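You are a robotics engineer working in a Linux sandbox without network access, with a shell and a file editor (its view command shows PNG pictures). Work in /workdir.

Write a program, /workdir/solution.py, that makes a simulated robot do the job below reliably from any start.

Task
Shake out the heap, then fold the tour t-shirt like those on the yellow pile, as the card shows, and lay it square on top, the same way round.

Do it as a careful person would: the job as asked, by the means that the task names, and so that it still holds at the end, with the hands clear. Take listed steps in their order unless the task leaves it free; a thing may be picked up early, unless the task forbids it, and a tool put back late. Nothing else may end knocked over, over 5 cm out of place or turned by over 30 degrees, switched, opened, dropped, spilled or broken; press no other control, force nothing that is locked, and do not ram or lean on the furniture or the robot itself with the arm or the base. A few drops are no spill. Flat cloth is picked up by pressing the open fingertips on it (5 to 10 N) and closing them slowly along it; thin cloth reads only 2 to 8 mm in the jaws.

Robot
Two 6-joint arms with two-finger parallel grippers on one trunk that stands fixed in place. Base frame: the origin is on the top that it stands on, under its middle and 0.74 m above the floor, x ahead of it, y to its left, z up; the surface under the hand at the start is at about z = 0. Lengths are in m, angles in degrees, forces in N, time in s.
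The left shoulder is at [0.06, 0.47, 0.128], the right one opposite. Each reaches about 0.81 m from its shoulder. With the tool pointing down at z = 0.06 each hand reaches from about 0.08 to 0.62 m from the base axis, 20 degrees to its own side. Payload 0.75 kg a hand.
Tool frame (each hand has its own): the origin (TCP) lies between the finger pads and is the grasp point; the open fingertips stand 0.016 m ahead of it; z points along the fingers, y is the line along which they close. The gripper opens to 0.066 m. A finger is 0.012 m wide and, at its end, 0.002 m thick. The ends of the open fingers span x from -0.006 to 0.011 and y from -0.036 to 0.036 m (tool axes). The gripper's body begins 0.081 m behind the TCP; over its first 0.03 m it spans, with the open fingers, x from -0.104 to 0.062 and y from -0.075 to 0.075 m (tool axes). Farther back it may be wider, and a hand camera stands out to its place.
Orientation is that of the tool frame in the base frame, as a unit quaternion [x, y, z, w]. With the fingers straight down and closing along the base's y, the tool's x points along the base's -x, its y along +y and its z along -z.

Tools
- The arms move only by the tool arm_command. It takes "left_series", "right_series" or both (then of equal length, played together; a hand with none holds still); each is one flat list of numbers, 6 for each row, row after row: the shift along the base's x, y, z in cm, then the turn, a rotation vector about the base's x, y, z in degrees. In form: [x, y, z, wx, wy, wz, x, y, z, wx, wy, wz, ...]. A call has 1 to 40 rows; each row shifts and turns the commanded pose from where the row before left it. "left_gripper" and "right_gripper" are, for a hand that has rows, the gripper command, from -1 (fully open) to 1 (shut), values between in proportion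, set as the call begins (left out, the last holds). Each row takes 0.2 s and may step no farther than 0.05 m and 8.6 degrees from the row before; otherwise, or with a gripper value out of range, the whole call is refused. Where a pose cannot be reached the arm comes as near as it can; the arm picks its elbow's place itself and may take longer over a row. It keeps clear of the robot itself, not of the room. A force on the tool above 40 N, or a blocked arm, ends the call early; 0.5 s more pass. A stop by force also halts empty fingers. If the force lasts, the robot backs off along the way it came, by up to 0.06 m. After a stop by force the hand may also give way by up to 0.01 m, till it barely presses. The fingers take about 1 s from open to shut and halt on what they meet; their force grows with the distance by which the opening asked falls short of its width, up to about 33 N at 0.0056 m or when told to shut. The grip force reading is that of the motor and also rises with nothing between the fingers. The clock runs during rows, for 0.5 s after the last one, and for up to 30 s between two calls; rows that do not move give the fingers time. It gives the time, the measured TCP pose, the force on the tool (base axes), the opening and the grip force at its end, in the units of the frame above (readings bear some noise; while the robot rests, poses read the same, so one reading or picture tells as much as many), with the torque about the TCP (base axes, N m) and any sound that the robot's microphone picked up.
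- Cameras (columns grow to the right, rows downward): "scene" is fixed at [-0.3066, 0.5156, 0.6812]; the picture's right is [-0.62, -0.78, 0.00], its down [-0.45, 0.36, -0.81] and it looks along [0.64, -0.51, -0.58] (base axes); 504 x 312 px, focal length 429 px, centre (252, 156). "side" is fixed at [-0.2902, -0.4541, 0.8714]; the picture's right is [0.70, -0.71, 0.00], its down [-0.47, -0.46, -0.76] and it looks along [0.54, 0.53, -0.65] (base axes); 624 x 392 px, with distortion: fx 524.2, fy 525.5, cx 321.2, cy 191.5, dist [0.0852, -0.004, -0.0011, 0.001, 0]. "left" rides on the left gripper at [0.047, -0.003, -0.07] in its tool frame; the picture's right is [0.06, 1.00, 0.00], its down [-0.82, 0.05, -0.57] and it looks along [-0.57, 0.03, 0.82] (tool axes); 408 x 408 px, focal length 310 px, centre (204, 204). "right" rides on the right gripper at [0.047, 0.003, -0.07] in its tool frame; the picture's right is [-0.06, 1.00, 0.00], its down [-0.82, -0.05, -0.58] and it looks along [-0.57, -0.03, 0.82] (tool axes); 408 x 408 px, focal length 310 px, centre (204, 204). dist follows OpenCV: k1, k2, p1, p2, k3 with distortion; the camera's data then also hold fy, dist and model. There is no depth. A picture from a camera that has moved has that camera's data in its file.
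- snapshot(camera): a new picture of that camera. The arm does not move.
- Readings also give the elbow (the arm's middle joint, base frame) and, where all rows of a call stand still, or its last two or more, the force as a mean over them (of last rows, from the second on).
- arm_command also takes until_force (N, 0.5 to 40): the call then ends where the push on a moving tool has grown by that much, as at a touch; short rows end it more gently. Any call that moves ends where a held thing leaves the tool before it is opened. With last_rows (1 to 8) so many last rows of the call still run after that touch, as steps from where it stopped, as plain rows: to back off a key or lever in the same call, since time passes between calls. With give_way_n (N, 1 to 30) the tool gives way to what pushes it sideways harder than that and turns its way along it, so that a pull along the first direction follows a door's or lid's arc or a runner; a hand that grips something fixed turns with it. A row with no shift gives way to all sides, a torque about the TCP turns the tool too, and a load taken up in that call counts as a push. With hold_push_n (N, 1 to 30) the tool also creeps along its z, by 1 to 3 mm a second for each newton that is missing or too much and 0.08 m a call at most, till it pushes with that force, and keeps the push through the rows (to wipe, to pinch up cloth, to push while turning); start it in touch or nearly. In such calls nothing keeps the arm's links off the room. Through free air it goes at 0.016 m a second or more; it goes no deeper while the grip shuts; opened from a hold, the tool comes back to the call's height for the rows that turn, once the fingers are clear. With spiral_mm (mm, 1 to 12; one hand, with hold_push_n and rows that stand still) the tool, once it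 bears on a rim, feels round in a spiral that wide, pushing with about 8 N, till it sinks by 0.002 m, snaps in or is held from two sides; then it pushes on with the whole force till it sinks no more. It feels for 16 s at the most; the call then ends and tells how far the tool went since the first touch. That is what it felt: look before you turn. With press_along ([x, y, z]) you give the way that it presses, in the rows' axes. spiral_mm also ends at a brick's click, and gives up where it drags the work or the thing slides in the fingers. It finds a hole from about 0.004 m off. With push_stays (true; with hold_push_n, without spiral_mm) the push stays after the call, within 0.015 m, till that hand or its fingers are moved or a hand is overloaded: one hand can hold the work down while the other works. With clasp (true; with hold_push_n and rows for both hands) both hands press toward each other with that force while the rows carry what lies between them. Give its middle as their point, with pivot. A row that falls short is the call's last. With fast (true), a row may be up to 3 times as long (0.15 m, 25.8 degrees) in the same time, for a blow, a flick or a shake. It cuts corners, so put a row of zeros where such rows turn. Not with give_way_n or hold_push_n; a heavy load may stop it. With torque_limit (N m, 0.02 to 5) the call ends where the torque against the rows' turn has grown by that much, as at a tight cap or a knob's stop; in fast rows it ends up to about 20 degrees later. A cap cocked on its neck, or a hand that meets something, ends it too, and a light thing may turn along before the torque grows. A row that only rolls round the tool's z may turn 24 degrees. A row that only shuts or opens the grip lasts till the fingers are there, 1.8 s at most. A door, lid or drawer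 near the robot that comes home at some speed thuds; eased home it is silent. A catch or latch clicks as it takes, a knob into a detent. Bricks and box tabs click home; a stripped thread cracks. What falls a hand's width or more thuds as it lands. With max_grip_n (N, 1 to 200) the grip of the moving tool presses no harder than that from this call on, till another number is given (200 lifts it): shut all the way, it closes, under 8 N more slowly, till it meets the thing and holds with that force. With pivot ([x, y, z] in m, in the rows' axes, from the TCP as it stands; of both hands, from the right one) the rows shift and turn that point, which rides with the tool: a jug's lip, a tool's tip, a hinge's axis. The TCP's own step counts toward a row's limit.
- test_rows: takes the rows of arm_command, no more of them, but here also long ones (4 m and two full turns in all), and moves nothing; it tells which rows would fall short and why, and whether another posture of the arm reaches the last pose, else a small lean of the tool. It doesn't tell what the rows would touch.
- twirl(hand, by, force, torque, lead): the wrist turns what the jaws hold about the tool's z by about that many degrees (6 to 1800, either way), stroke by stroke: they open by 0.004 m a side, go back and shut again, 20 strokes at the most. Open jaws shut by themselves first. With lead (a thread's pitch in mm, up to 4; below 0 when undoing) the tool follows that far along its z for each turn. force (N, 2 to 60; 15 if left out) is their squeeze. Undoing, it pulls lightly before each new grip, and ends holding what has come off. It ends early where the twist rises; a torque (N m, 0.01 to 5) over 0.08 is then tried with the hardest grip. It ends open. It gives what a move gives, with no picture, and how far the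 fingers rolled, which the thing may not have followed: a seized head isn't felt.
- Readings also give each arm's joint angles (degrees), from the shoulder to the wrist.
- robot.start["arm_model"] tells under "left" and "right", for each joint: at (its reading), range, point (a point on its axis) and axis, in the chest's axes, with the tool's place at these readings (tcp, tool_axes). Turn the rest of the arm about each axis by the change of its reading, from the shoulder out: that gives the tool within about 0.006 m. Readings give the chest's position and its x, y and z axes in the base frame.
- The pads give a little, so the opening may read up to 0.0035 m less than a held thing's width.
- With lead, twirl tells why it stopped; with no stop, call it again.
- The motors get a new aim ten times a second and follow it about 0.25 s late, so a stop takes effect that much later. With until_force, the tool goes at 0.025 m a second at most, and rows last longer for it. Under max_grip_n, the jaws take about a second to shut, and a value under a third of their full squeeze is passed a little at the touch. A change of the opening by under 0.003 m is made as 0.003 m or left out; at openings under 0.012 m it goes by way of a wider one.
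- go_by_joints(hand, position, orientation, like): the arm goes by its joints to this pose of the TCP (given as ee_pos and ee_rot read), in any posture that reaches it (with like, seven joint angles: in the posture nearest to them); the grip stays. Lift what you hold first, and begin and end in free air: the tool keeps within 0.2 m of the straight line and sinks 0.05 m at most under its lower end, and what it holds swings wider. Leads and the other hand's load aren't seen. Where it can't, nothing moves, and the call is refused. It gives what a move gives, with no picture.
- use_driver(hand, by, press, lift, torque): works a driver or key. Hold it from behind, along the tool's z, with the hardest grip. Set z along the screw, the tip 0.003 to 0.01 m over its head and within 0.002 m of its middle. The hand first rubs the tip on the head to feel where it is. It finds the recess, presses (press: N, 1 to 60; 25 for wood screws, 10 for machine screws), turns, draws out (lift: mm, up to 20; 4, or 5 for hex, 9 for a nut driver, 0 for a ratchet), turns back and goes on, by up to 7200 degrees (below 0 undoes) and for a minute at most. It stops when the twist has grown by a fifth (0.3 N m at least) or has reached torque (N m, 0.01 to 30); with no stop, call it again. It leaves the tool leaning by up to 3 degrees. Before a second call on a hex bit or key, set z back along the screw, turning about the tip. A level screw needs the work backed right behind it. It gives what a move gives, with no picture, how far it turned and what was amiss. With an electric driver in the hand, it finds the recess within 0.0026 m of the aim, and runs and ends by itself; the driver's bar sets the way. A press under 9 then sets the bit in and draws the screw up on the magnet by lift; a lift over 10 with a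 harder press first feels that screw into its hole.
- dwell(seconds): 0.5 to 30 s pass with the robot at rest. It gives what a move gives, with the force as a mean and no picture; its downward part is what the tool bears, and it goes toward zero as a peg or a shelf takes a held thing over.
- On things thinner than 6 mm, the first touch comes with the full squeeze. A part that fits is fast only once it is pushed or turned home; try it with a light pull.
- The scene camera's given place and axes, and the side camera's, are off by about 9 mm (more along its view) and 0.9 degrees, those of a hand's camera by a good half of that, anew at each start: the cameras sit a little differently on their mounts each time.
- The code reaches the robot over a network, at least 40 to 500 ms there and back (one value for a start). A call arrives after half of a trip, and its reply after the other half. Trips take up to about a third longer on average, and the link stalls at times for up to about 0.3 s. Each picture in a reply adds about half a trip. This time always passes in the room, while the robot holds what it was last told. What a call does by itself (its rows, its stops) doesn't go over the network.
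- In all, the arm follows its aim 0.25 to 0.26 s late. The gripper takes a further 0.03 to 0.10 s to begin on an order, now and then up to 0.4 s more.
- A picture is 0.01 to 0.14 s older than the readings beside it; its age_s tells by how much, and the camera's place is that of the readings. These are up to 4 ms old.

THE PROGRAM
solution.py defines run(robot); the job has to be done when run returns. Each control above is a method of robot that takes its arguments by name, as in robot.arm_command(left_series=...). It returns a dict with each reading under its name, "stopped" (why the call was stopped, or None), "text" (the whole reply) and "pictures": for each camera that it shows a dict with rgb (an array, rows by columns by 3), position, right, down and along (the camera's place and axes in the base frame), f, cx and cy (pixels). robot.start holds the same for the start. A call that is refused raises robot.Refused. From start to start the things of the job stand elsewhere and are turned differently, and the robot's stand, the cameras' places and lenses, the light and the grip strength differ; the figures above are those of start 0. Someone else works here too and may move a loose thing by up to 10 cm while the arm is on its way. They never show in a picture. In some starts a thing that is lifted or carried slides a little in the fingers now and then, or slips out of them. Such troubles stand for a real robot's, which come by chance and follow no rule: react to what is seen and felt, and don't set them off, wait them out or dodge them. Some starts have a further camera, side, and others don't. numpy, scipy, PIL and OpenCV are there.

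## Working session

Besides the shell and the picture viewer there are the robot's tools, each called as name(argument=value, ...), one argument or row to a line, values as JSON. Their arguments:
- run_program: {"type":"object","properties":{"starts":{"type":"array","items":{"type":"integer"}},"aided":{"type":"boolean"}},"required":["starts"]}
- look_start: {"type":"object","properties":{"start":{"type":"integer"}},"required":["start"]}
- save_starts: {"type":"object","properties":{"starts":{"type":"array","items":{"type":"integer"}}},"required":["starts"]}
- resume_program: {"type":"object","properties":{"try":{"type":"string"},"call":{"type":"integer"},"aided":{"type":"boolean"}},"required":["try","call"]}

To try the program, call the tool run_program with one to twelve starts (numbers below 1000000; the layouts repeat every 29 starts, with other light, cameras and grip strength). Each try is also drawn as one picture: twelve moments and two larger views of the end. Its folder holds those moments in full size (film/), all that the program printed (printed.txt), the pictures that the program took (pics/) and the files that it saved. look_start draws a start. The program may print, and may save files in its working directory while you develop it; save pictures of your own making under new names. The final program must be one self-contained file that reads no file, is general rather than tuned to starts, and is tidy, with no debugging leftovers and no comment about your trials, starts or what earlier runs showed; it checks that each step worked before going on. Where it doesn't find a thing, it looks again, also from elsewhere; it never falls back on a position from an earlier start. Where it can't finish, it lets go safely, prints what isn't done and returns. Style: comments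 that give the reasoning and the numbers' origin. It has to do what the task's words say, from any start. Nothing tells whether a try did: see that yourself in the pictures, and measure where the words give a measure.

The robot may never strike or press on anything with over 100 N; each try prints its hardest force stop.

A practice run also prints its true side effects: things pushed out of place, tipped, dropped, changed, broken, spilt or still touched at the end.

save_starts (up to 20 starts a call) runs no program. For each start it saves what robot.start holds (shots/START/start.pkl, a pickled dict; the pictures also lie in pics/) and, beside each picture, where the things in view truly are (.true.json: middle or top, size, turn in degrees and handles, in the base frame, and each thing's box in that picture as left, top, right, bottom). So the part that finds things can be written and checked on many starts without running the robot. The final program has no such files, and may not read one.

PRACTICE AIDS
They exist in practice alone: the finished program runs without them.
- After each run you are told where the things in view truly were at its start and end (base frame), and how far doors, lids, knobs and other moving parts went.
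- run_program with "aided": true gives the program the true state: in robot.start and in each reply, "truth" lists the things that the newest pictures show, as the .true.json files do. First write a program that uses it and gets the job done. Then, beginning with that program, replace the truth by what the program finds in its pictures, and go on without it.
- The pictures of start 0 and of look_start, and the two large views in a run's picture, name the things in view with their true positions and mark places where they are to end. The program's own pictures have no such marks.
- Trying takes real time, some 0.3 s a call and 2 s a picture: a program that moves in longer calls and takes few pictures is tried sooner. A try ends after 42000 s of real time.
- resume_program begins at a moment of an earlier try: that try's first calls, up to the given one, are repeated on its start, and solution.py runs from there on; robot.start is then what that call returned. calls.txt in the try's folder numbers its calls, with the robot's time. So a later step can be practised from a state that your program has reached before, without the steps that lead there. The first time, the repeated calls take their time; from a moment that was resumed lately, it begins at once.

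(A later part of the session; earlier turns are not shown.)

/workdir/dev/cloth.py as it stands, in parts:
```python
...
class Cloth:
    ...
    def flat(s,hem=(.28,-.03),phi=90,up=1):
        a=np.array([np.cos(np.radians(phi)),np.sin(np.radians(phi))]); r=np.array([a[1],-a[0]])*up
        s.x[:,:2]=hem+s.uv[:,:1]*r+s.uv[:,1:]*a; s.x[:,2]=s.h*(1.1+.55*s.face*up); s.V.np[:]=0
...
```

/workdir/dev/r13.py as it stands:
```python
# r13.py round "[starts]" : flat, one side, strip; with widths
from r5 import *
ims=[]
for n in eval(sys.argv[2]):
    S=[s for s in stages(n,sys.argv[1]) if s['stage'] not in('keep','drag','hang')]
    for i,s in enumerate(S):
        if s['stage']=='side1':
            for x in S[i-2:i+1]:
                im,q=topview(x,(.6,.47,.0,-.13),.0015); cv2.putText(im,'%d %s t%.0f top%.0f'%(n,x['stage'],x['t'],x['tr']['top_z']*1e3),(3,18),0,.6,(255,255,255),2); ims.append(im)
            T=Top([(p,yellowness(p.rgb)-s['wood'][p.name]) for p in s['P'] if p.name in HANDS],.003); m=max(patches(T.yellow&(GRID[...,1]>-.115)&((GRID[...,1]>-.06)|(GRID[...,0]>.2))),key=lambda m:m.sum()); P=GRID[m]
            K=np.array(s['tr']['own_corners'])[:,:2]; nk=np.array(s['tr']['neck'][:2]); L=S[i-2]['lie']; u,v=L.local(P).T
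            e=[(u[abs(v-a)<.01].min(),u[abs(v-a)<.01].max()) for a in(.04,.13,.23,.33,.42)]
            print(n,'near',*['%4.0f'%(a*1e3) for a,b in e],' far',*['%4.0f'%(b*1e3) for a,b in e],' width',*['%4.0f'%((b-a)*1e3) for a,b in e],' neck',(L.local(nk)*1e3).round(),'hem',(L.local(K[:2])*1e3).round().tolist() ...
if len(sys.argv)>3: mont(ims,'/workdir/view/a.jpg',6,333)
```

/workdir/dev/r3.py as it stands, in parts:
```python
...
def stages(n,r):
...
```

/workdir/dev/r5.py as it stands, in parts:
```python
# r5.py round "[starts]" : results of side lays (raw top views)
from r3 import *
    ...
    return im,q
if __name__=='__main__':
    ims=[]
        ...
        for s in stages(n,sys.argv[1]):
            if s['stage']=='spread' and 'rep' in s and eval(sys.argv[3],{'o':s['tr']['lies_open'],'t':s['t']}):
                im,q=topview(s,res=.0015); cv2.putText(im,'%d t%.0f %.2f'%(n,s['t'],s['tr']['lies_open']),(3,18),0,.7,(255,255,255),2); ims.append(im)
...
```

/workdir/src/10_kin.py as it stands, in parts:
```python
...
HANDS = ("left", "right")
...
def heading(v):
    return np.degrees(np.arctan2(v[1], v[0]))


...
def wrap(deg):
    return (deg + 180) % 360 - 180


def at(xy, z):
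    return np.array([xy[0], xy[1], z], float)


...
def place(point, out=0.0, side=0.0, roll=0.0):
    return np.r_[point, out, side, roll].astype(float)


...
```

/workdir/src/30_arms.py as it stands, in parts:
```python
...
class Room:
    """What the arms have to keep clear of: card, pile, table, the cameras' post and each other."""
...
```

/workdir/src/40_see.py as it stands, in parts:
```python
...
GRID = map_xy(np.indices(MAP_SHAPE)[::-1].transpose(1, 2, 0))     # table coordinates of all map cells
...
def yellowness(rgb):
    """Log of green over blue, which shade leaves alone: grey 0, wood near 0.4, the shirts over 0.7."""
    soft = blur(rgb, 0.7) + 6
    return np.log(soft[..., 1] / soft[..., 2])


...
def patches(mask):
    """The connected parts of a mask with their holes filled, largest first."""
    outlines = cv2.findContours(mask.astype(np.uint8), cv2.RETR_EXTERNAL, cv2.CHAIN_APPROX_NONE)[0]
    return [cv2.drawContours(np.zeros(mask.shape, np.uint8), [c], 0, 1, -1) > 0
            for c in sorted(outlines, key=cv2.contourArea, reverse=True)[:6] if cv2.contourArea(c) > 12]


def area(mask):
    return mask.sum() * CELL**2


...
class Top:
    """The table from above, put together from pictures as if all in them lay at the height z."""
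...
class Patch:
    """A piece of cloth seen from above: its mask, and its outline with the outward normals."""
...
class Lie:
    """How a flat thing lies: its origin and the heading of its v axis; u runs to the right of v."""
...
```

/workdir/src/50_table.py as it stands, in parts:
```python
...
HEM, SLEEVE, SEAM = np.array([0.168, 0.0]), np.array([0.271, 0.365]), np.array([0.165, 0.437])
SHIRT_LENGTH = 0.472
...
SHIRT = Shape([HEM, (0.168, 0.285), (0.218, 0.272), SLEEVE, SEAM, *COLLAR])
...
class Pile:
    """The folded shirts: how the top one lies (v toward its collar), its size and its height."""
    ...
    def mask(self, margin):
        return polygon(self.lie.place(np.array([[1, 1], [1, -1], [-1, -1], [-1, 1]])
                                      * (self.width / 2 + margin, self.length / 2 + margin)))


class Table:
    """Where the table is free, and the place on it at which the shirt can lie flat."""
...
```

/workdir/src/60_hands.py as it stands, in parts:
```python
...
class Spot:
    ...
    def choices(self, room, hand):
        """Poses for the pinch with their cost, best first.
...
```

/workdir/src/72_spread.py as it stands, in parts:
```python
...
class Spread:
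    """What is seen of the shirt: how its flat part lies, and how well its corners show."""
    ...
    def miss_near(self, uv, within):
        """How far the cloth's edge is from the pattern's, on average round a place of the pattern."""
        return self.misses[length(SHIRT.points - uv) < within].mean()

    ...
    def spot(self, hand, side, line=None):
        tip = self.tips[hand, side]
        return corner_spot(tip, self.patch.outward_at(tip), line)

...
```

View /workdir/view/b.jpg

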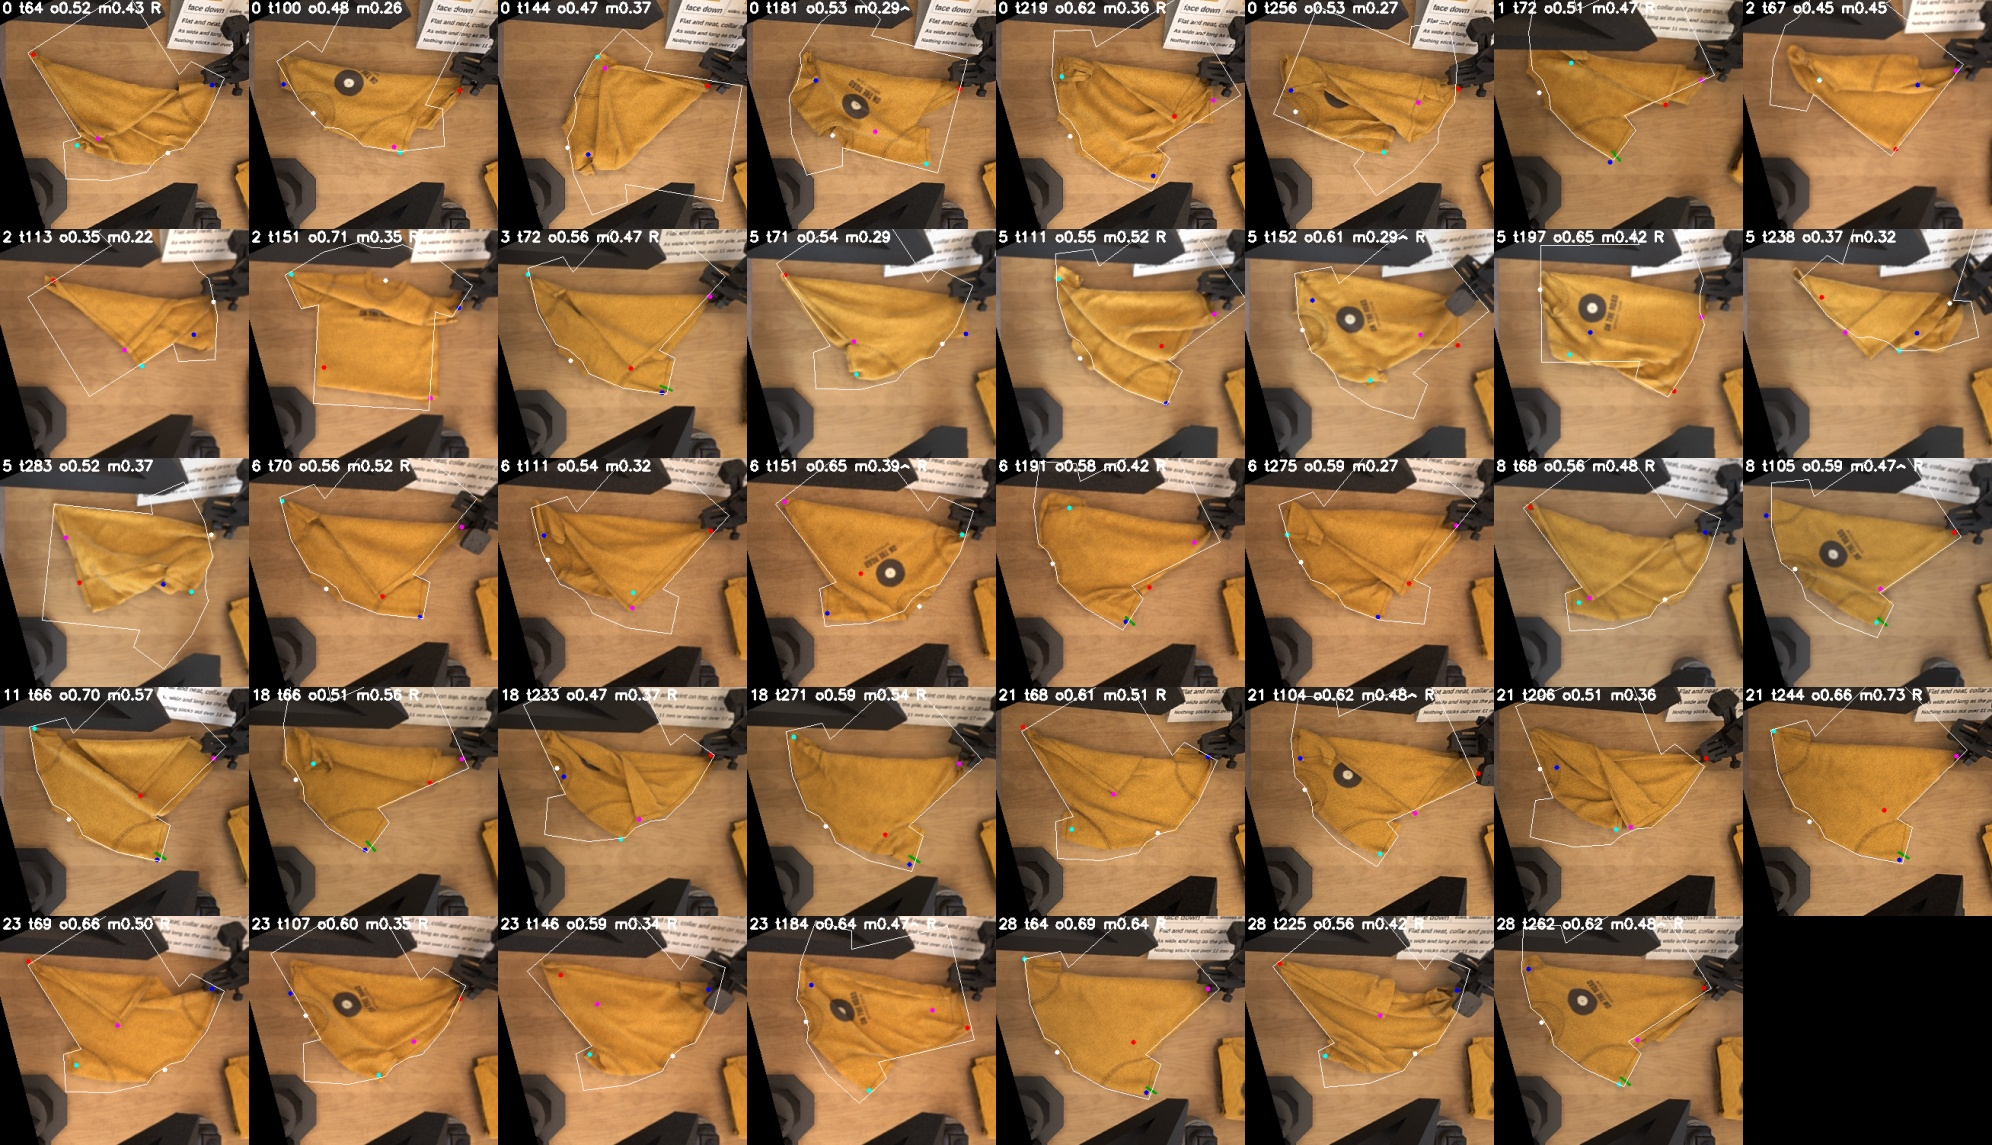

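View /workdir/view/a.jpg

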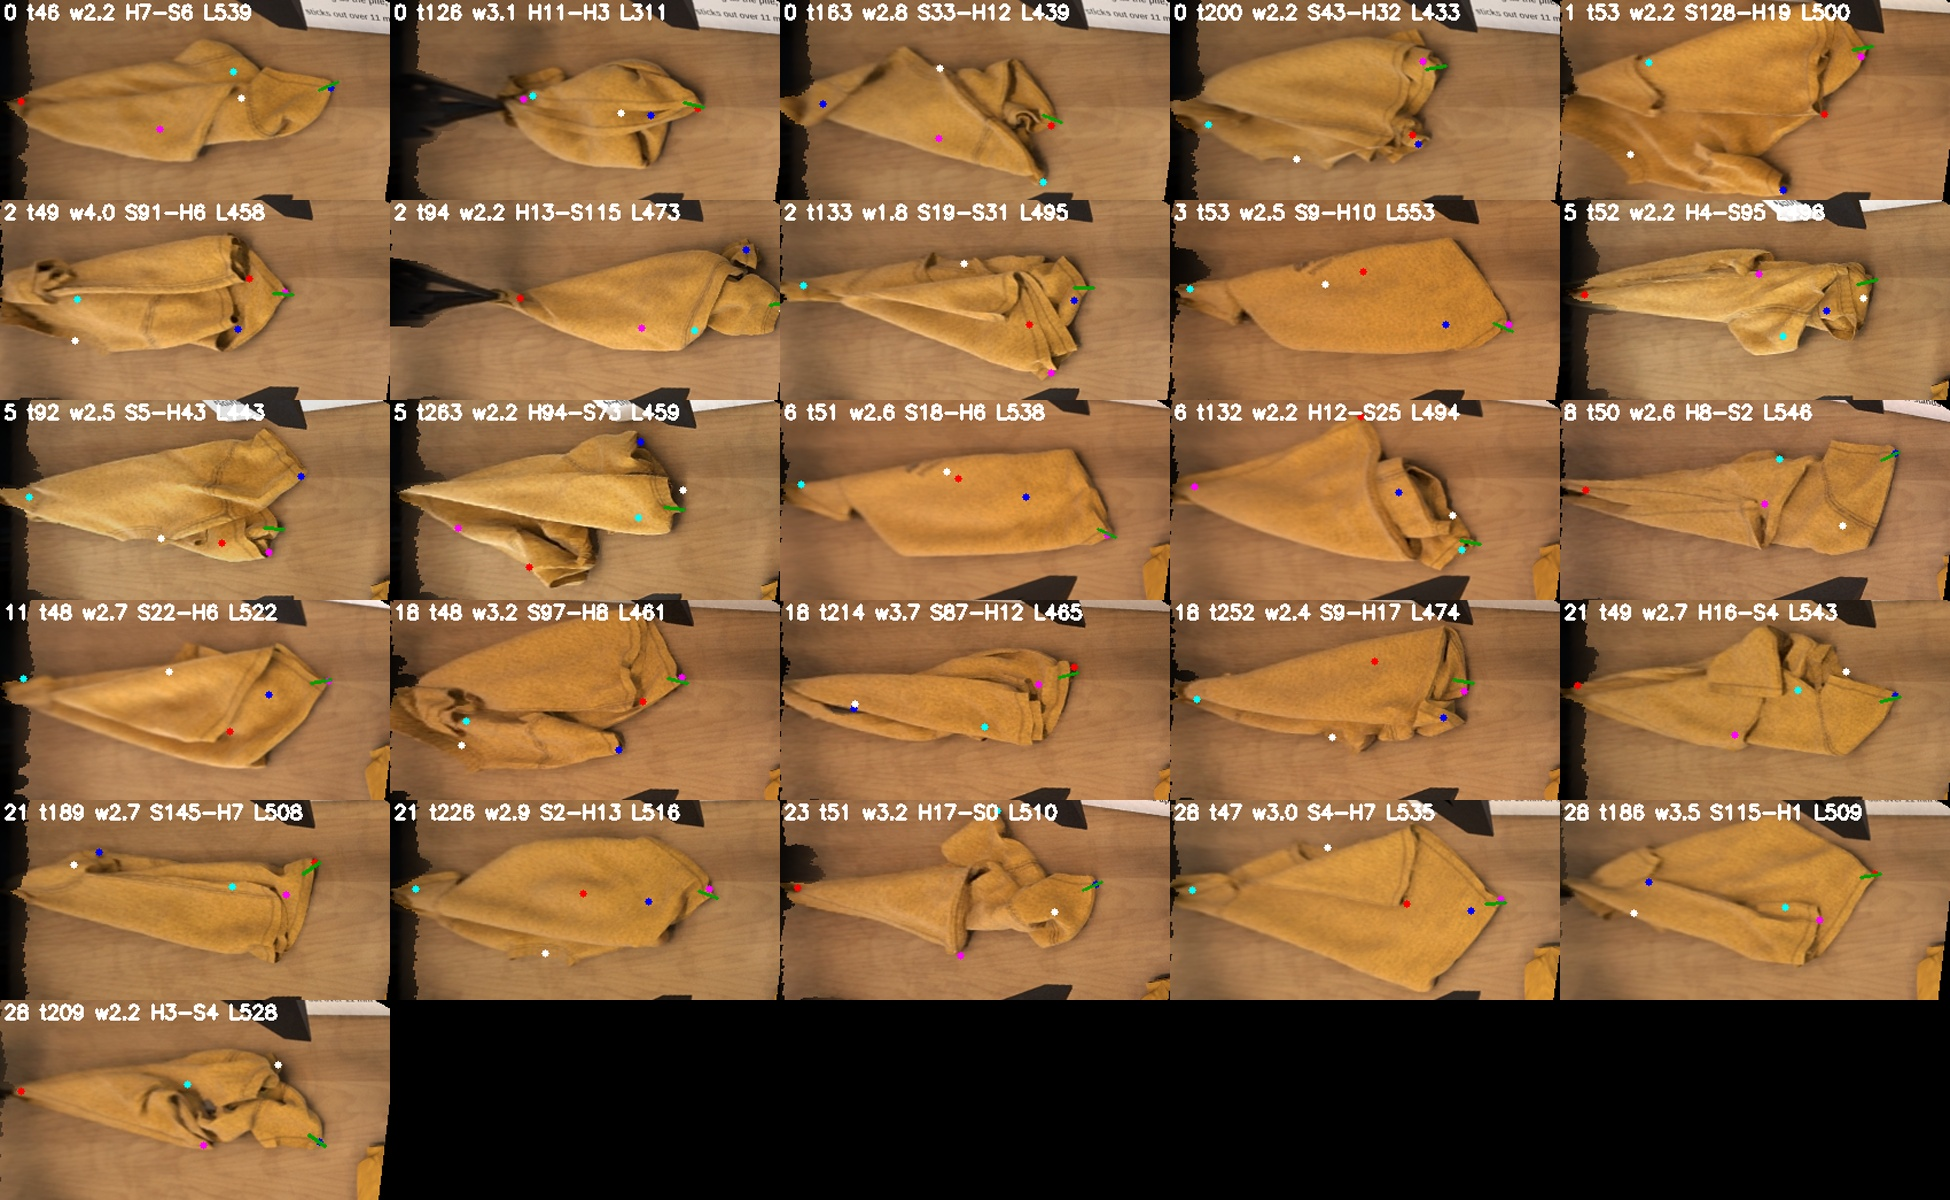

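```bash
cd /workdir/dev; python3 r13.py 010 "[1,2,3,8,11,18,21,23,28]" 1; cat cloth.py | head -120
```

```text
1 near  -82  -82  -94 -101 -106  far  100  103  101   92   95  width  181  186  195  193  201  neck [-16. 464.] hem [[0.0, 41.0], [-14.0, 6.0]]
2 near -109 -105 -107 -111 -119  far   65   71   75   79   83  width  174  176  182  190  202  neck [-21. 460.] hem [[-21.0, -2.0], [-33.0, 9.0]]
3 near -123 -114 -110 -104 -105  far   63   75   84   92   95  width  186  188  194  196  200  neck [  8. 473.] hem [[-15.0, 9.0], [-47.0, 28.0]]
8 near  -83  -86  -94 -108 -111  far   71   78   86   90   95  width  154  164  180  198  206  neck [ -9. 464.] hem [[-14.0, 9.0], [-22.0, 25.0]]
11 near -103  -98 -100  -98 -104  far   85   93   98  108  115  width  188  191  198  207  219  neck [ 19. 461.] hem [[-0.0, 30.0], [-36.0, 2.0]]
18 near  -82  -87  -93 -101 -106  far   95   99   96   95   99  width  178  186  189  196  205  neck [  3. 464.] hem [[4.0, 42.0], [-8.0, 5.0]]
21 near  -83  -82  -83  -92  -93  far   91   98  103  106  111  width  174  180  186  198  204  neck [  8. 455.] hem [[7.0, 11.0], [-13.0, 1.0]]
23 near  -87  -91  -96 -100 -103  far   86   91   95   94   93  width  172  182  190  194  196  neck [ -5. 461.] hem [[17.0, 7.0], [-11.0, 4.0]]
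28 near  -87  -93  -97 -106 -111  far   70   80   88   96  105  width  157  173  184  203  216  neck [ 11. 461.] hem [[-5.0, 0.0], [-32.0, 22.0]]
"""Stand-in two-layer shirt (PBD, small steps)."""
import numpy as np, cv2
from scipy.spatial import Delaunay
from jit import *
# half pattern: u across, v from hem
PAT=dict(W=.168,L=.472,pit=.285,low=(.218,.272),tip=(.271,.365),sh=(.165,.437),neck=.063,front=.05,back=.015,print_v=.318)
def inpoly(P,pts):
    c=P.astype(np.float32)*1000
    return np.array([cv2.pointPolygonTest(c,(float(x*1000),float(y*1000)),True) for x,y in pts])/1000
def make_mesh(p=PAT,s=.018,layers=2):
    def seg(*k,ends=True):
        o=[]
        for a,b in zip(k,k[1:]):
            a,b=np.array(a),np.array(b); n=max(1,round(np.linalg.norm(b-a)/s)); o+=[a+(b-a)*i/n for i in range(n)]
        o.append(np.array(k[-1])); return np.array(o if ends else o[1:-1])
    m=lambda a:a[::-1]*[-1,1]
    side=seg((p['W'],0),(p['W'],p['pit']),p['low']); cuff=seg(p['low'],p['tip'],ends=False); top=seg(p['tip'],p['sh'],(p['neck'],p['L'])); hem=seg((-p['W'],0),(p['W'],0),ends=False)
    uv=[];face=[];idx={};T=[];TF=[]
    for f,dep in ((1,p['front']),(-1,p['back'])) if layers==2 else ((1,p['back']),):
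        n=round((2*p['neck']+dep)/s); t=np.pi*np.arange(1,n)/n
        neck=np.c_[p['neck']*np.cos(t),p['L']-dep*np.sin(t)] if f>0 else np.c_[np.linspace(1,-1,n+1)[1:-1]*p['neck'],p['L']-dep*np.sin(t)]
        parts=[(side,0),(cuff,f),(top,0),(neck,f),(m(top),0),(m(cuff),f),(m(side),0),(hem,f)]
        B=np.vstack([a for a,_ in parts]); fb=np.concatenate([[k]*len(a) for a,k in parts])
        g=np.array([((i+.5*(j%2))*s,j*s*.866) for j in range(1,40) for i in range(-20,20)]); g=g[inpoly(B,g)>.55*s]
        P=np.vstack([B,g]); ff=np.r_[fb,[f]*len(g)]
        for it in range(8):
            tri=Delaunay(P).simplices; tri=tri[inpoly(B,P[tri].mean(1))>1e-4]
            if it<7:
                S=np.zeros_like(P);C=np.zeros(len(P))
                for k in range(3): np.add.at(S,tri[:,k],P[tri].mean(1)); np.add.at(C,tri[:,k],1)
                P[len(B):]=(S/C[:,None])[len(B):]
        a,b=P[tri[:,1]]-P[tri[:,0]],P[tri[:,2]]-P[tri[:,0]]; fl=(a[:,0]*b[:,1]-a[:,1]*b[:,0])*f<0; tri[fl]=tri[fl][:,::-1]
        ids=[]
        for q,k in zip(P,ff):
            key=(round(q[0],5),round(q[1],5),k)
            if key not in idx: idx[key]=len(uv); uv.append(q); face.append(k)
            ids.append(idx[key])
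        T.append(np.array(ids)[tri]); TF+=[f]*len(tri)
    return np.array(uv),np.array(face),np.vstack(T),np.array(TF)
class Cloth:
    DT=1/1500; SUB=6
    def __init__(s,pat=PAT,c=.016,mu=.5,mut=.5,drag=1.5,h=.003,res=.015,layers=1):
        s.pat=pat; uv,face,T,TF=make_mesh(pat,res,layers); s.layers=layers; s.uv,s.face,s.T,s.TF=uv,face,T,TF; N=s.N=len(uv); s.h=h
        E={}
        for t,f in zip(T,TF):
            for k in range(3): E.setdefault((min(t[k],t[k-1]),max(t[k],t[k-1])),[]).append((t[k-2],f))
        Q=np.zeros((N,N)); cr=lambda a,b:abs(a[0]*b[1]-a[1]*b[0]); cot=lambda a,b:a@b/cr(a,b)
        for (a,b),o in E.items():
            if len(o)==2 and o[0][1]==o[1][1]:
                cc,d=o[0][0],o[1][0]; e0,e1,e2,e3,e4=uv[b]-uv[a],uv[cc]-uv[a],uv[d]-uv[a],uv[cc]-uv[b],uv[d]-uv[b]
                c1,c2,c3,c4=cot(e0,e1),cot(e0,e2),cot(-e0,e3),cot(-e0,e4); K=np.array([c3+c4,c1+c2,-c1-c3,-c2-c4]); ix=[a,b,cc,d]
                Q[np.ix_(ix,ix)]+=np.outer(K,K)/((cr(e0,e1)+cr(e0,e2))/2)
        s.area=sum(cr(uv[t[1]]-uv[t[0]],uv[t[2]]-uv[t[0]])/2 for t in T); Q/=s.area/N
        qi,qj=np.nonzero(abs(Q)>1e-6); QP=arr(np.searchsorted(qi,np.arange(N+1))); QJ=arr(qj*3); QV=arr(Q[qi,qj])
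        ed=np.array(list(E)); col=np.zeros(len(ed),int); used=[set() for _ in range(N)]
        for k,(a,b) in enumerate(ed):
            col[k]=min(set(range(30))-used[a]-used[b]); used[a].add(col[k]); used[b].add(col[k])
        ed=s.ed=ed[np.argsort(col,kind='stable')]; NE=len(ed); EA,EB=arr(ed[:,0]*3),arr(ed[:,1]*3); s.el=np.linalg.norm(uv[ed[:,0]]-uv[ed[:,1]],axis=1); EL=arr(s.el)
        X,P,V,A,NR,N0=[Arr((N,3)) for _ in range(6)]; TS=arr(np.repeat(TF*1.,3)); s.X,s.V=X,V; UV=arr(np.c_[uv,face*1.]); TT=arr(T*3); NT=len(T)
        MC=30000; CI=Arr((MC,4),'i'); CF=Arr((MC,10)); NC=s.NC=Arr(6,'i'); EP=Arr(300000,'i'); EM=Arr((NE,3)); EN=Arr(NE,'i'); H=Arr(1<<15,'i'); NX=Arr(N*3,'i'); ST=Arr(N*3,'i')
        PI=s.PI=Arr((200,4),'i'); PF=s.PF=Arr((200,12)); OB=s.OB=Arr((24,8)); BOX=s.BOX=Arr(8); PR=s.PR=arr(np.array([9.81*c**3,mu,mut,drag,.03,0.]))
        GH=s.GH=Arr((N,3)); OI=Arr(N*6,'i'); OF=Arr((N*6,8)); dt=s.DT; TB=dt*s.SUB; cell=.02
        cl=lambda x:toint((x+2.)*(1/cell))
        def pairs():
            ce=lambda x:toint((x+2.)*(1/(res+.006))); n=ivar(0)
            with For(0,1<<15) as i: H[i]=-1
            with For(0,NE) as e:
                ia,ib=EA[e],EB[e]; x=(X.v(ia)+X.v(ib))*.5; EM.sv(e*3,x); c0=[ce(x[k]) for k in range(3)]
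                with For(c0[0]-1,c0[0]+2) as i:
                  with For(c0[1]-1,c0[1]+2) as j:
                    kxy=(i&31)*1024+(j&31)*32
                    with For(c0[2]-1,c0[2]+2) as z:
                      nx=ivar(H[kxy+(z&31)])
                      with For(0,999) as it:
                        with If(nx<0): it.set(999)
                        skip(nx<0); p=ivar(nx); nx.set(EN[p]); r=EM.v(p*3)-x; skip(r.dot(r)>(res+.003)**2); ic,id_=EA[p],EB[p]
                        skip((ia==ic)|(ia==id_)|(ib==ic)|(ib==id_)|(n>149990)); EP[n*2]=e; EP[n*2,1]=p; n.set(n+1)
                k=(c0[0]&31)*1024+(c0[1]&31)*32+(c0[2]&31); EN[e]=H[k]; H[k]=e
            NC[4]=n
        def broad():
            with For(0,1<<15) as i: H[i]=-1
            with For(0,N*3,3) as i:
                x=X.v(i); k=(cl(x[0])&31)*1024+(cl(x[1])&31)*32+(cl(x[2])&31); NX[i]=H[k]; H[k]=i; NR.sv(i,Vec(0,0,0))
            n=ivar(0)
            with For(0,NT*3,3) as t:
                ia,ib,ic=TT[t],TT[t,1],TT[t,2]; a,b,c_=X.v(ia),X.v(ib),X.v(ic); e1,e2=b-a,c_-a; nn=e1.cross(e2); i2=1/(nn.dot(nn)+1e-16); nu=nn*sqrt(i2)
                for j in(ia,ib,ic): NR.sv(j,NR.v(j)+nu)
                g1=e2.cross(nn)*i2; g2=nn.cross(e1)*i2; vt=(V.v(ia)+V.v(ib)+V.v(ic))*(1/3); mg=h+.002+fmin(sqrt(vt.dot(vt))*TB,.005)
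                lo=[cl(fmin(fmin(a[k],b[k]),c_[k])-mg) for k in range(3)]; hi=[cl(fmax(fmax(a[k],b[k]),c_[k])+mg)+1 for k in range(3)]
                skip((hi[0]-lo[0]>6)|(hi[1]-lo[1]>6)|(hi[2]-lo[2]>6))
                with For(lo[0],hi[0]) as x:
                  with For(lo[1],hi[1]) as y:
                    kxy=(x&31)*1024+(y&31)*32
                    with For(lo[2],hi[2]) as z:
                      nx=ivar(H[kxy+(z&31)])
                      with For(0,999) as it:
                        with If(nx<0): it.set(999)
                        skip(nx<0); p=ivar(nx); nx.set(NX[p]); r=X.v(p)-a; u=r.dot(g1); v=r.dot(g2); w=1-u-v; d=r.dot(nu)
                        skip(fmin(fmin(fmin(u,v),w)+.12,mg-fabs(d))<0); skip((p==ia)|(p==ib)|(p==ic)|(n>=MC))
                        u=fmax(u,0);v=fmax(v,0);w=fmax(w,0); k=1/(u+v+w); u=u*k;v=v*k;w=w*k
                        q=r-e1*u-e2*v; ql=sqrt(q.dot(q))+1e-9; skip(ql>mg)
                        q=q*(1/ql); o=n*4; CI[o]=p;CI[o,1]=ia;CI[o,2]=ib;CI[o,3]=ic; o=n*10; CF.sv(o,q); CF[o,3]=1.; CF.sv(o,Vec(-w,-u,-v),4); CF[o,7]=1/(1+u*u+v*v+w*w)
                        CF[o,8]=h; n.set(n+1)
            with For(0,NC[4]*2,2) as e:
                e1,e2=EP[e],EP[e,1]; ia,ib,ic,id_=EA[e1],EB[e1],EA[e2],EB[e2]; a,c_=X.v(ia),X.v(ic); d1,d2,r=X.v(ib)-a,X.v(id_)-c_,a-c_
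                aa,bb,ee,cc,ff=d1.dot(d1),d1.dot(d2),d2.dot(d2),d1.dot(r),d2.dot(r); den=1/(aa*ee-bb*bb+1e-12); u=(bb*ff-cc*ee)*den; v=(aa*ff-bb*cc)*den
                skip(fmin(fmin(u,1-u),fmin(v,1-v))<-.05); q=r+d1*u-d2*v; ql=sqrt(q.dot(q))+1e-9; skip((ql>h+.003)|(n>=MC))
                o=n*4; CI[o]=ia;CI[o,1]=ib;CI[o,2]=ic;CI[o,3]=id_; o=n*10; CF.sv(o,q*(1/ql)); CF[o,3]=1-u; CF.sv(o,Vec(u,v-1,-v),4); CF[o,7]=1/(2-2*u*(1-u)-2*v*(1-v)); CF[o,8]=h*.8; n.set(n+1)
            NC[0]=n; m=ivar(0)
            with For(0,N*3,3) as i:
                x=X.v(i); v=V.v(i); nr=NR.v(i); nr=nr*(1/sqrt(nr.dot(nr)+1e-6)); N0.sv(i,nr); vn=v.dot(nr); A.sv(i,nr*(vn*(fabs(vn)+.1)*PR[3]*-1.)+Vec(0,0,-9.81)-v*.3)
                def add(nv,dist,mu_):
                    with If((dist<.012)&(m<N*6)):
                        OI[m]=i; o=m*8; OF.sv(o,nv); OF[o,3]=x.dot(nv)-fmax(dist,-.001); OF[o,4]=mu_; m.set(m+1)
                add(Vec(0,0,1),x[2]-h/2,PR[2])
                with For(0,NC[2]*8,8) as o:
                    r=x-OB.v(o); ax=OB.v(o,3); r=r-ax*clamp(r.dot(ax)*OB[o,7],0,1); d=sqrt(r.dot(r))+1e-9; add(r*(1/d),d-OB[o,6],.3)
                rx_,ry_=x[0]-BOX[0],x[1]-BOX[1]; lu,lv=rx_*BOX[2]+ry_*BOX[3],ry_*BOX[2]-rx_*BOX[3]
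                du,dv,dz=lu-clamp(lu,-BOX[4],BOX[4]),lv-clamp(lv,-BOX[5],BOX[5]),fmax(x[2]-BOX[6],1e-5); d=sqrt(du*du+dv*dv+dz*dz)
                add(Vec(du*BOX[2]-dv*BOX[3],du*BOX[3]+dv*BOX[2],dz)*(1/d),d-.012-h/2,PR[1])
```

View /workdir/view/a.jpg

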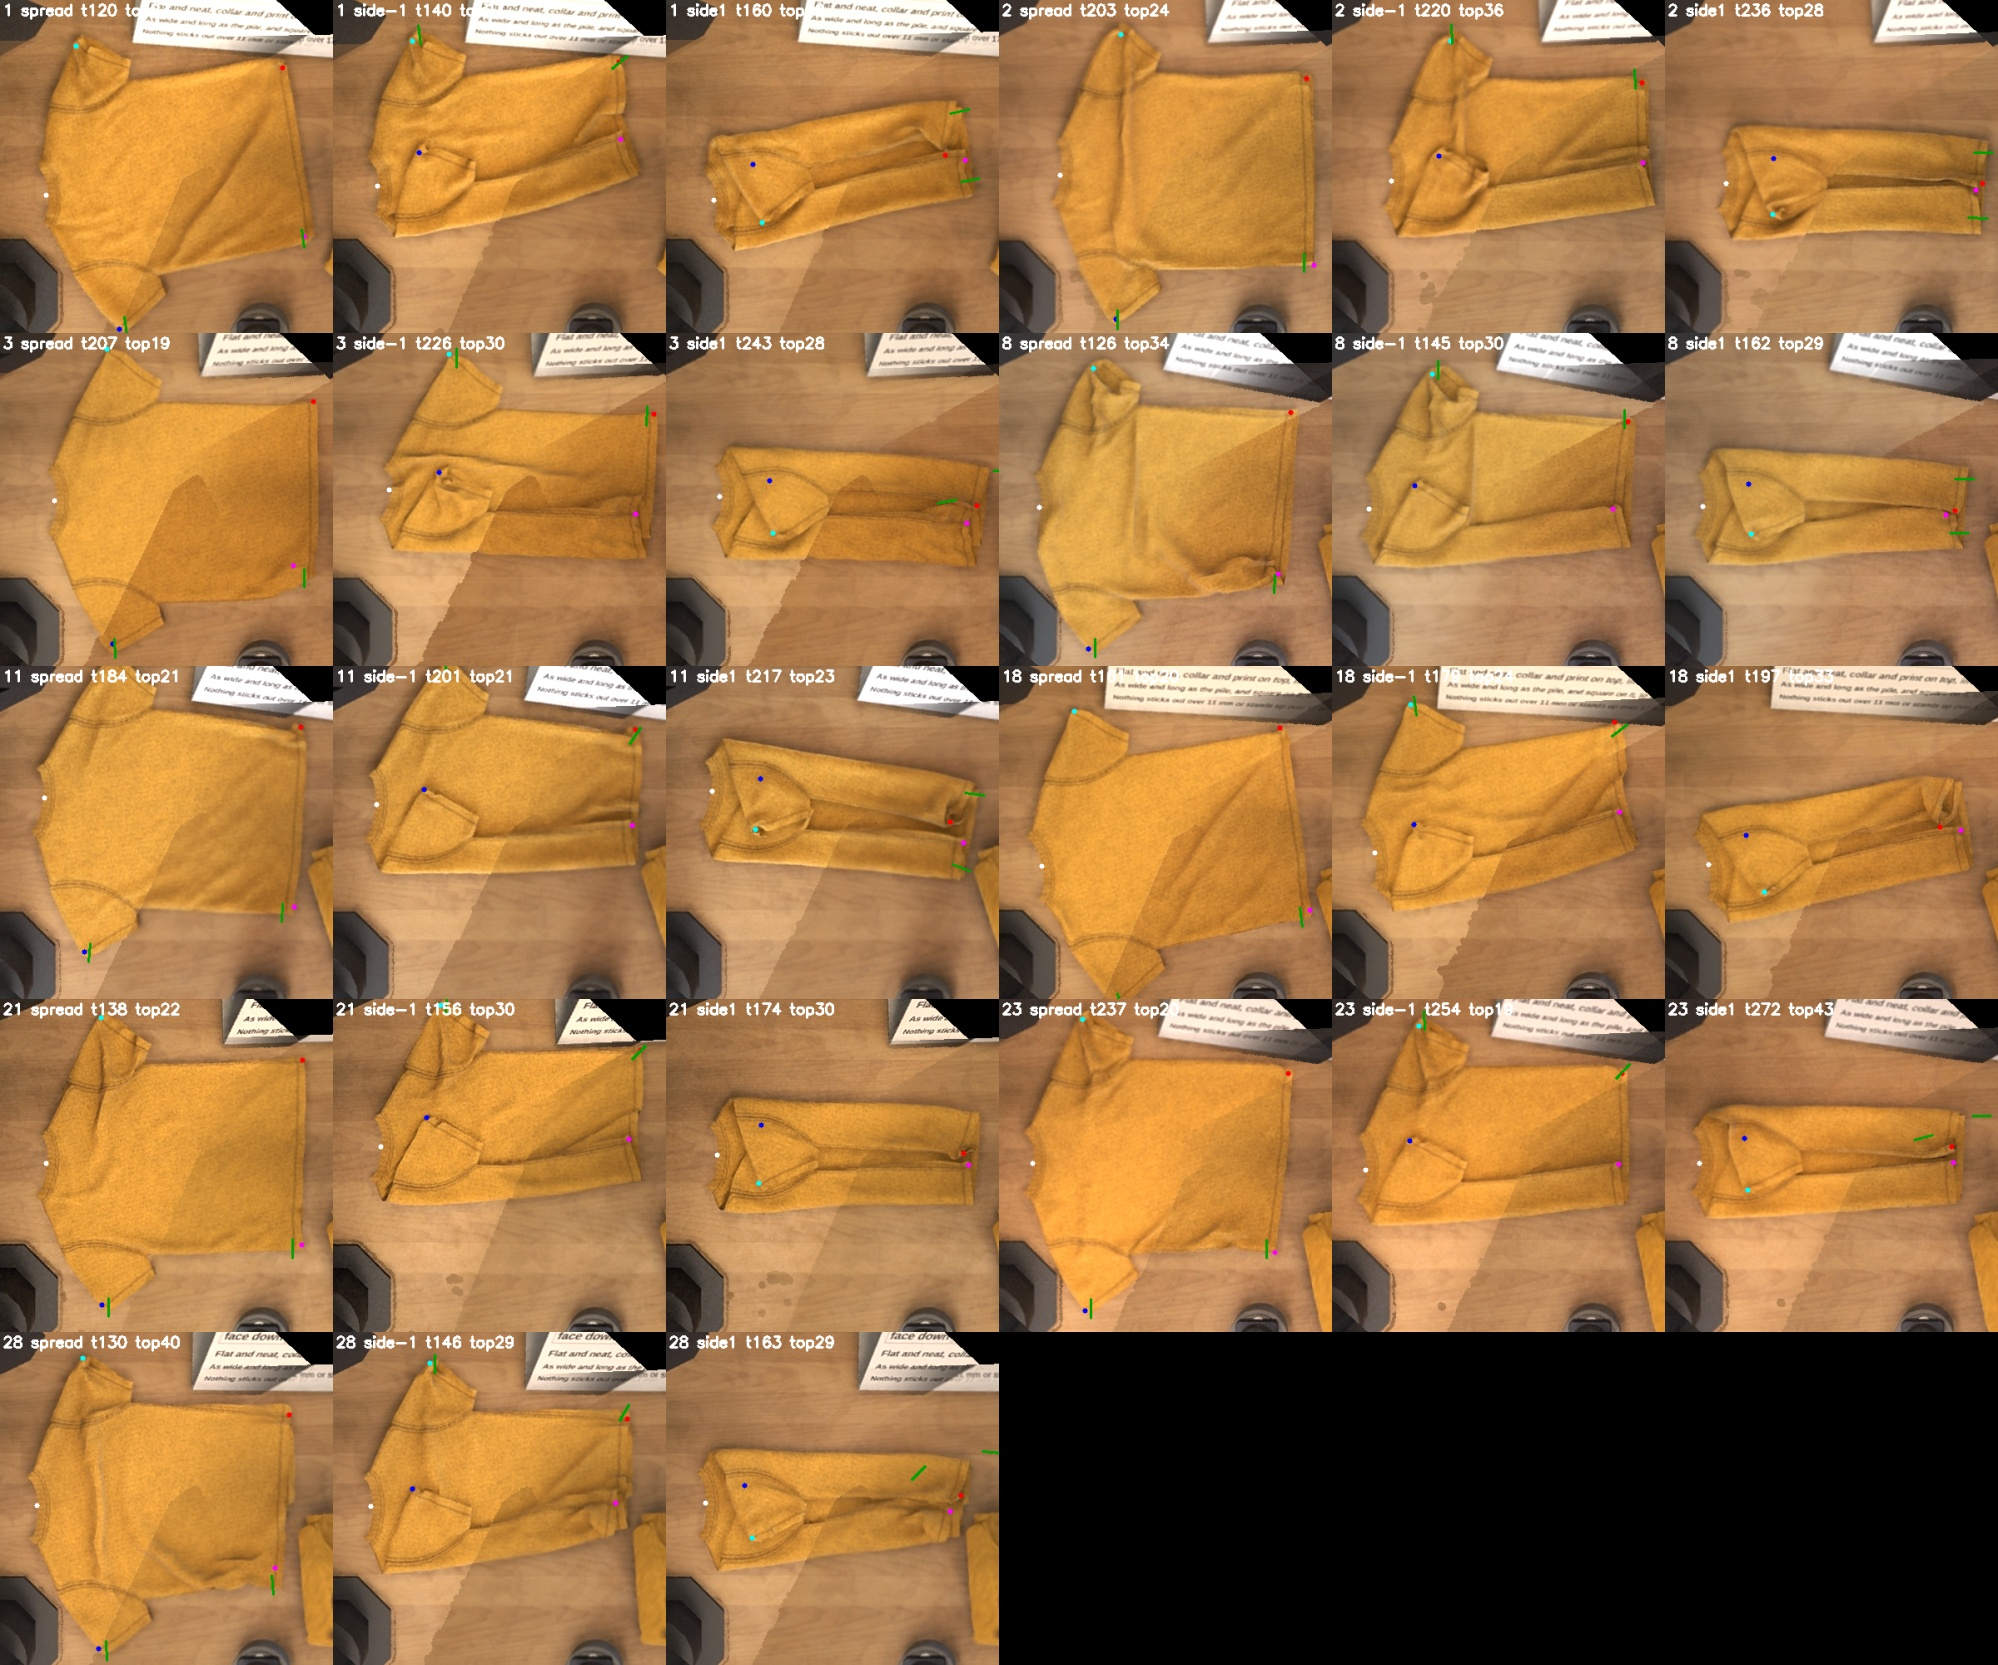

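```bash
cd /workdir/dev; cat > r14.py <<'E'
# r14.py round "[starts]" : why keep / flat were refused
from r5 import *
def table(n,r):
    G=L(n,r); p=[e[4] for e in G if e[0]=='note' and e[3][0]=='pile'][0]
    P=Pile.__new__(Pile); P.lie=Lie(p['origin'],p['way']); P.width,P.length,P.height=p['size']; T=Table.__new__(Table); T.pile=P; T.space=p['space'].astype(np.float32); T.layout=Lie(*p['layout'])
    card=(T.space<0)&~P.mask(.02)&(GRID[...,0]>.4)&(abs(GRID[...,1])<.4); foot=GRID[::4,::4][card[::4,::4]]
    T.room=Room([at(q+(.34*z,0),z) for z in np.arange(0,.28,.018) for q in foot]+[at(q,P.height) for q in GRID[::4,::4][P.mask(0)[::4,::4]]]); return T
def patch_of(s,T,names=HANDS):
    top=Top([(p,yellowness(p.rgb)-s['wood'][p.name]) for p in s['P'] if p.name in names],.003); return Patch(patches(top.yellow&~T.pile.mask(.015))[0],top)
if __name__=='__main__':
  for n in eval(sys.argv[2]):
    T=table(n,sys.argv[1])
    for s in stages(n,sys.argv[1]):
        if s['stage']=='keep' and s['rep']['rec'] and 'spots' not in s:
            S=Spread(patch_of(s,T,('left','scene','side')))
            print(n,'keep t%.0f'%s['t'],*['side %d hem %s sleeve %s show %.2f ch %d |'%(k,S.lie.place(HEM*(k,1)),S.tips['left',k],S.showing['left',k],len(S.spot('left',k,heading(S.tips['left',k]-S.tips['right',k])).choices(T.room,'left'))) for k in(1,-1)])
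        if s['stage']=='spread' and s['tr']['lies_open']>.85 and 'rep' in s:
            S=Spread(patch_of(s,T)); print(n,'flat t%.0f o%.2f up%d'%(s['t'],s['tr']['lies_open'],S.face_up),S.flat(),'area %.2f collar %.1f hem %.1f'%(area(S.patch.mask)/cv2.contourArea(SHIRT.corners.astype('f4')),1e3*S.miss_near((0,SHIRT_LENGTH),.13),1e3*S.miss_near((0,0),.1)),np.array(list(S.showing.values())).round(2),'way %.0f'%wrap(S.lie.way-T.layout.way))
E
python3 r14.py 010 "[0,1,2,3,5,6,8,11,18,21,23,28]"; python3 r5.py 010 "[1,3,11,18,23,28]" "o>.85" 6
```

```text
0 keep t64 side 1 hem [0.462 0.48 ] sleeve [0.102 0.361] show 0.00 ch 21 | side -1 hem [0.65  0.202] sleeve [ 0.368 -0.06 ] show 0.35 ch 80 |
0 keep t219 side 1 hem [0.634 0.029] sleeve [0.454 0.384] show 0.15 ch 232 | side -1 hem [ 0.348 -0.147] sleeve [0.096 0.092] show 0.70 ch 200 |
1 flat t95 o0.88 up1 False area 0.93 collar 16.6 hem 1.6 [0.81 0.88 0.87 0.72] way 1
1 flat t120 o0.96 up0 True area 1.01 collar 4.9 hem 1.5 [0.9  0.84 0.75 0.74] way 1
2 keep t151 side 1 hem [ 0.455 -0.025] sleeve [0.609 0.321] show 0.00 ch 176 | side -1 hem [0.123 0.022] sleeve [0.073 0.398] show 0.00 ch 1 |
2 flat t203 o0.94 up0 True area 0.99 collar 7.6 hem 1.2 [0.8  0.9  0.81 0.93] way 0
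3 flat t96 o0.89 up1 False area 0.93 collar 5.8 hem 30.5 [0.67 0.87 0.48 0.67] way 1
3 flat t109 o0.90 up1 False area 0.94 collar 6.2 hem 27.2 [0.68 0.77 0.58 0.67] way 2
3 flat t133 o0.93 up0 False area 0.98 collar 6.0 hem 3.7 [0.91 0.72 0.91 0.3 ] way -0
3 flat t158 o0.97 up0 False area 1.02 collar 5.8 hem 2.1 [0.87 0.64 0.93 0.22] way 3
3 flat t183 o0.97 up0 False area 1.03 collar 5.3 hem 2.8 [0.86 0.81 0.87 0.25] way 0
3 flat t207 o0.98 up0 True area 1.05 collar 5.8 hem 4.4 [0.84 0.78 0.87 0.65] way 1
5 keep t111 side 1 hem [0.685 0.034] sleeve [0.504 0.384] show 0.44 ch 233 | side -1 hem [ 0.414 -0.166] sleeve [0.126 0.058] show 0.80 ch 208 |
5 keep t152 side 1 hem [0.64  0.063] sleeve [0.498 0.402] show 0.78 ch 237 | side -1 hem [ 0.375 -0.144] sleeve [0.069 0.08 ] show 0.00 ch 141 |
5 keep t197 side 1 hem [0.237 0.424] sleeve [0.14  0.052] show 0.89 ch 213 | side -1 hem [0.573 0.427] sleeve [0.679 0.063] show 0.00 ch 0 |
6 keep t70 side 1 hem [0.72  0.158] sleeve [0.498 0.466] show 0.63 ch 233 | side -1 hem [ 0.503 -0.098] sleeve [0.168 0.056] show 0.85 ch 220 |
6 keep t151 side 1 hem [0.489 0.478] sleeve [0.164 0.344] show 0.76 ch 92 | side -1 hem [0.695 0.212] sleeve [ 0.402 -0.074] show 0.24 ch 42 |
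8 keep t68 side 1 hem [0.479 0.477] sleeve [0.182 0.348] show 0.36 ch 107 | side -1 hem [0.679 0.206] sleeve [ 0.39  -0.064] show 0.25 ch 58 |
8 flat t126 o0.92 up0 True area 0.97 collar 7.2 hem 3.8 [0.64 0.84 0.92 0.73] way -0
11 flat t88 o0.91 up1 False area 0.96 collar 6.7 hem 6.2 [0.81 0.21 0.64 0.97] way 1
11 flat t111 o0.90 up0 False area 0.95 collar 5.3 hem 2.3 [0.22 0.85 0.84 0.94] way -10
11 flat t134 o0.95 up1 True area 0.99 collar 4.1 hem 3.2 [0.78 0.89 0.67 0.72] way 5
11 flat t162 o0.90 up0 False area 0.94 collar 6.2 hem 2.9 [0.81 0.11 0.95 0.83] way 3
11 flat t184 o0.98 up0 True area 1.03 collar 5.2 hem 4.7 [0.87 0.87 0.85 0.97] way 3
18 flat t89 o0.87 up1 False area 0.91 collar 45.3 hem 2.4 [0.81 0.83 0.89 0.88] way 0
18 flat t113 o0.90 up0 False area 0.94 collar 6.2 hem 7.2 [0.84 0.24 0.86 0.24] way 5
18 flat t137 o0.95 up0 False area 1.00 collar 6.9 hem 2.7 [0.87 0.27 0.89 0.84] way 1
18 flat t161 o0.99 up0 True area 1.04 collar 5.6 hem 5.5 [0.81 0.85 0.93 0.87] way 1
18 keep t233 side 1 hem [0.571 0.486] sleeve [0.196 0.428] show 0.00 ch 55 | side -1 hem [0.711 0.181] sleeve [ 0.414 -0.06 ] show 0.79 ch 48 |
21 keep t68 side 1 hem [0.491 0.487] sleeve [0.188 0.372] show 0.30 ch 82 | side -1 hem [0.667 0.2  ] sleeve [ 0.41  -0.058] show 0.63 ch 53 |
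21 keep t104 side 1 hem [0.656 0.031] sleeve [0.597 0.406] show 0.00 ch 213 | side -1 hem [ 0.351 -0.11 ] sleeve [0.136 0.158] show 0.59 ch 223 |
21 flat t138 o0.95 up0 True area 1.00 collar 7.4 hem 3.1 [0.86 0.92 0.88 0.93] way 1
21 flat t266 o0.94 up1 True area 0.99 collar 3.6 hem 13.3 [0.83 0.94 0.77 0.93] way 2
23 keep t69 side 1 hem [0.479 0.48 ] sleeve [0.178 0.36 ] show 0.26 ch 87 | side -1 hem [0.659 0.196] sleeve [ 0.398 -0.058] show 0.63 ch 63 |
23 keep t107 side 1 hem [0.512 0.499] sleeve [0.145 0.403] show 0.00 ch 15 | side -1 hem [0.682 0.209] sleeve [ 0.434 -0.042] show 0.69 ch 54 |
23 keep t146 side 1 hem [0.464 0.475] sleeve [0.196 0.292] show 0.10 ch 218 | side -1 hem [0.681 0.218] sleeve [ 0.406 -0.052] show 0.12 ch 59 |
23 keep t184 side 1 hem [ 0.592 -0.018] sleeve [0.608 0.361] show 0.00 ch 194 | side -1 hem [ 0.265 -0.095] sleeve [0.116 0.196] show 0.38 ch 219 |
23 flat t213 o0.87 up0 False area 0.91 collar 8.6 hem 34.6 [0.63 0.82 0.71 0.49] way -1
23 flat t237 o0.95 up0 True area 0.99 collar 4.9 hem 6.0 [0.87 0.9  0.88 0.75] way 1
28 flat t85 o0.86 up1 False area 0.90 collar 52.8 hem 10.7 [0.84 0.84 0.78 0.89] way 3
28 flat t108 o0.88 up0 False area 0.93 collar 5.7 hem 16.4 [0.87 0.62 0.89 0.19] way 3
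28 flat t130 o0.93 up0 True area 0.98 collar 4.4 hem 9.9 [0.8  0.87 0.85 0.63] way 4
28 keep t225 side 1 hem [0.478 0.481] sleeve [0.208 0.32 ] show 0.11 ch 197 | side -1 hem [0.686 0.217] sleeve [ 0.404 -0.044] show 0.20 ch 73 |
28 flat t283 o0.91 up0 True area 0.96 collar 5.4 hem 5.2 [0.9  0.67 0.92 0.47] way 1
23
```

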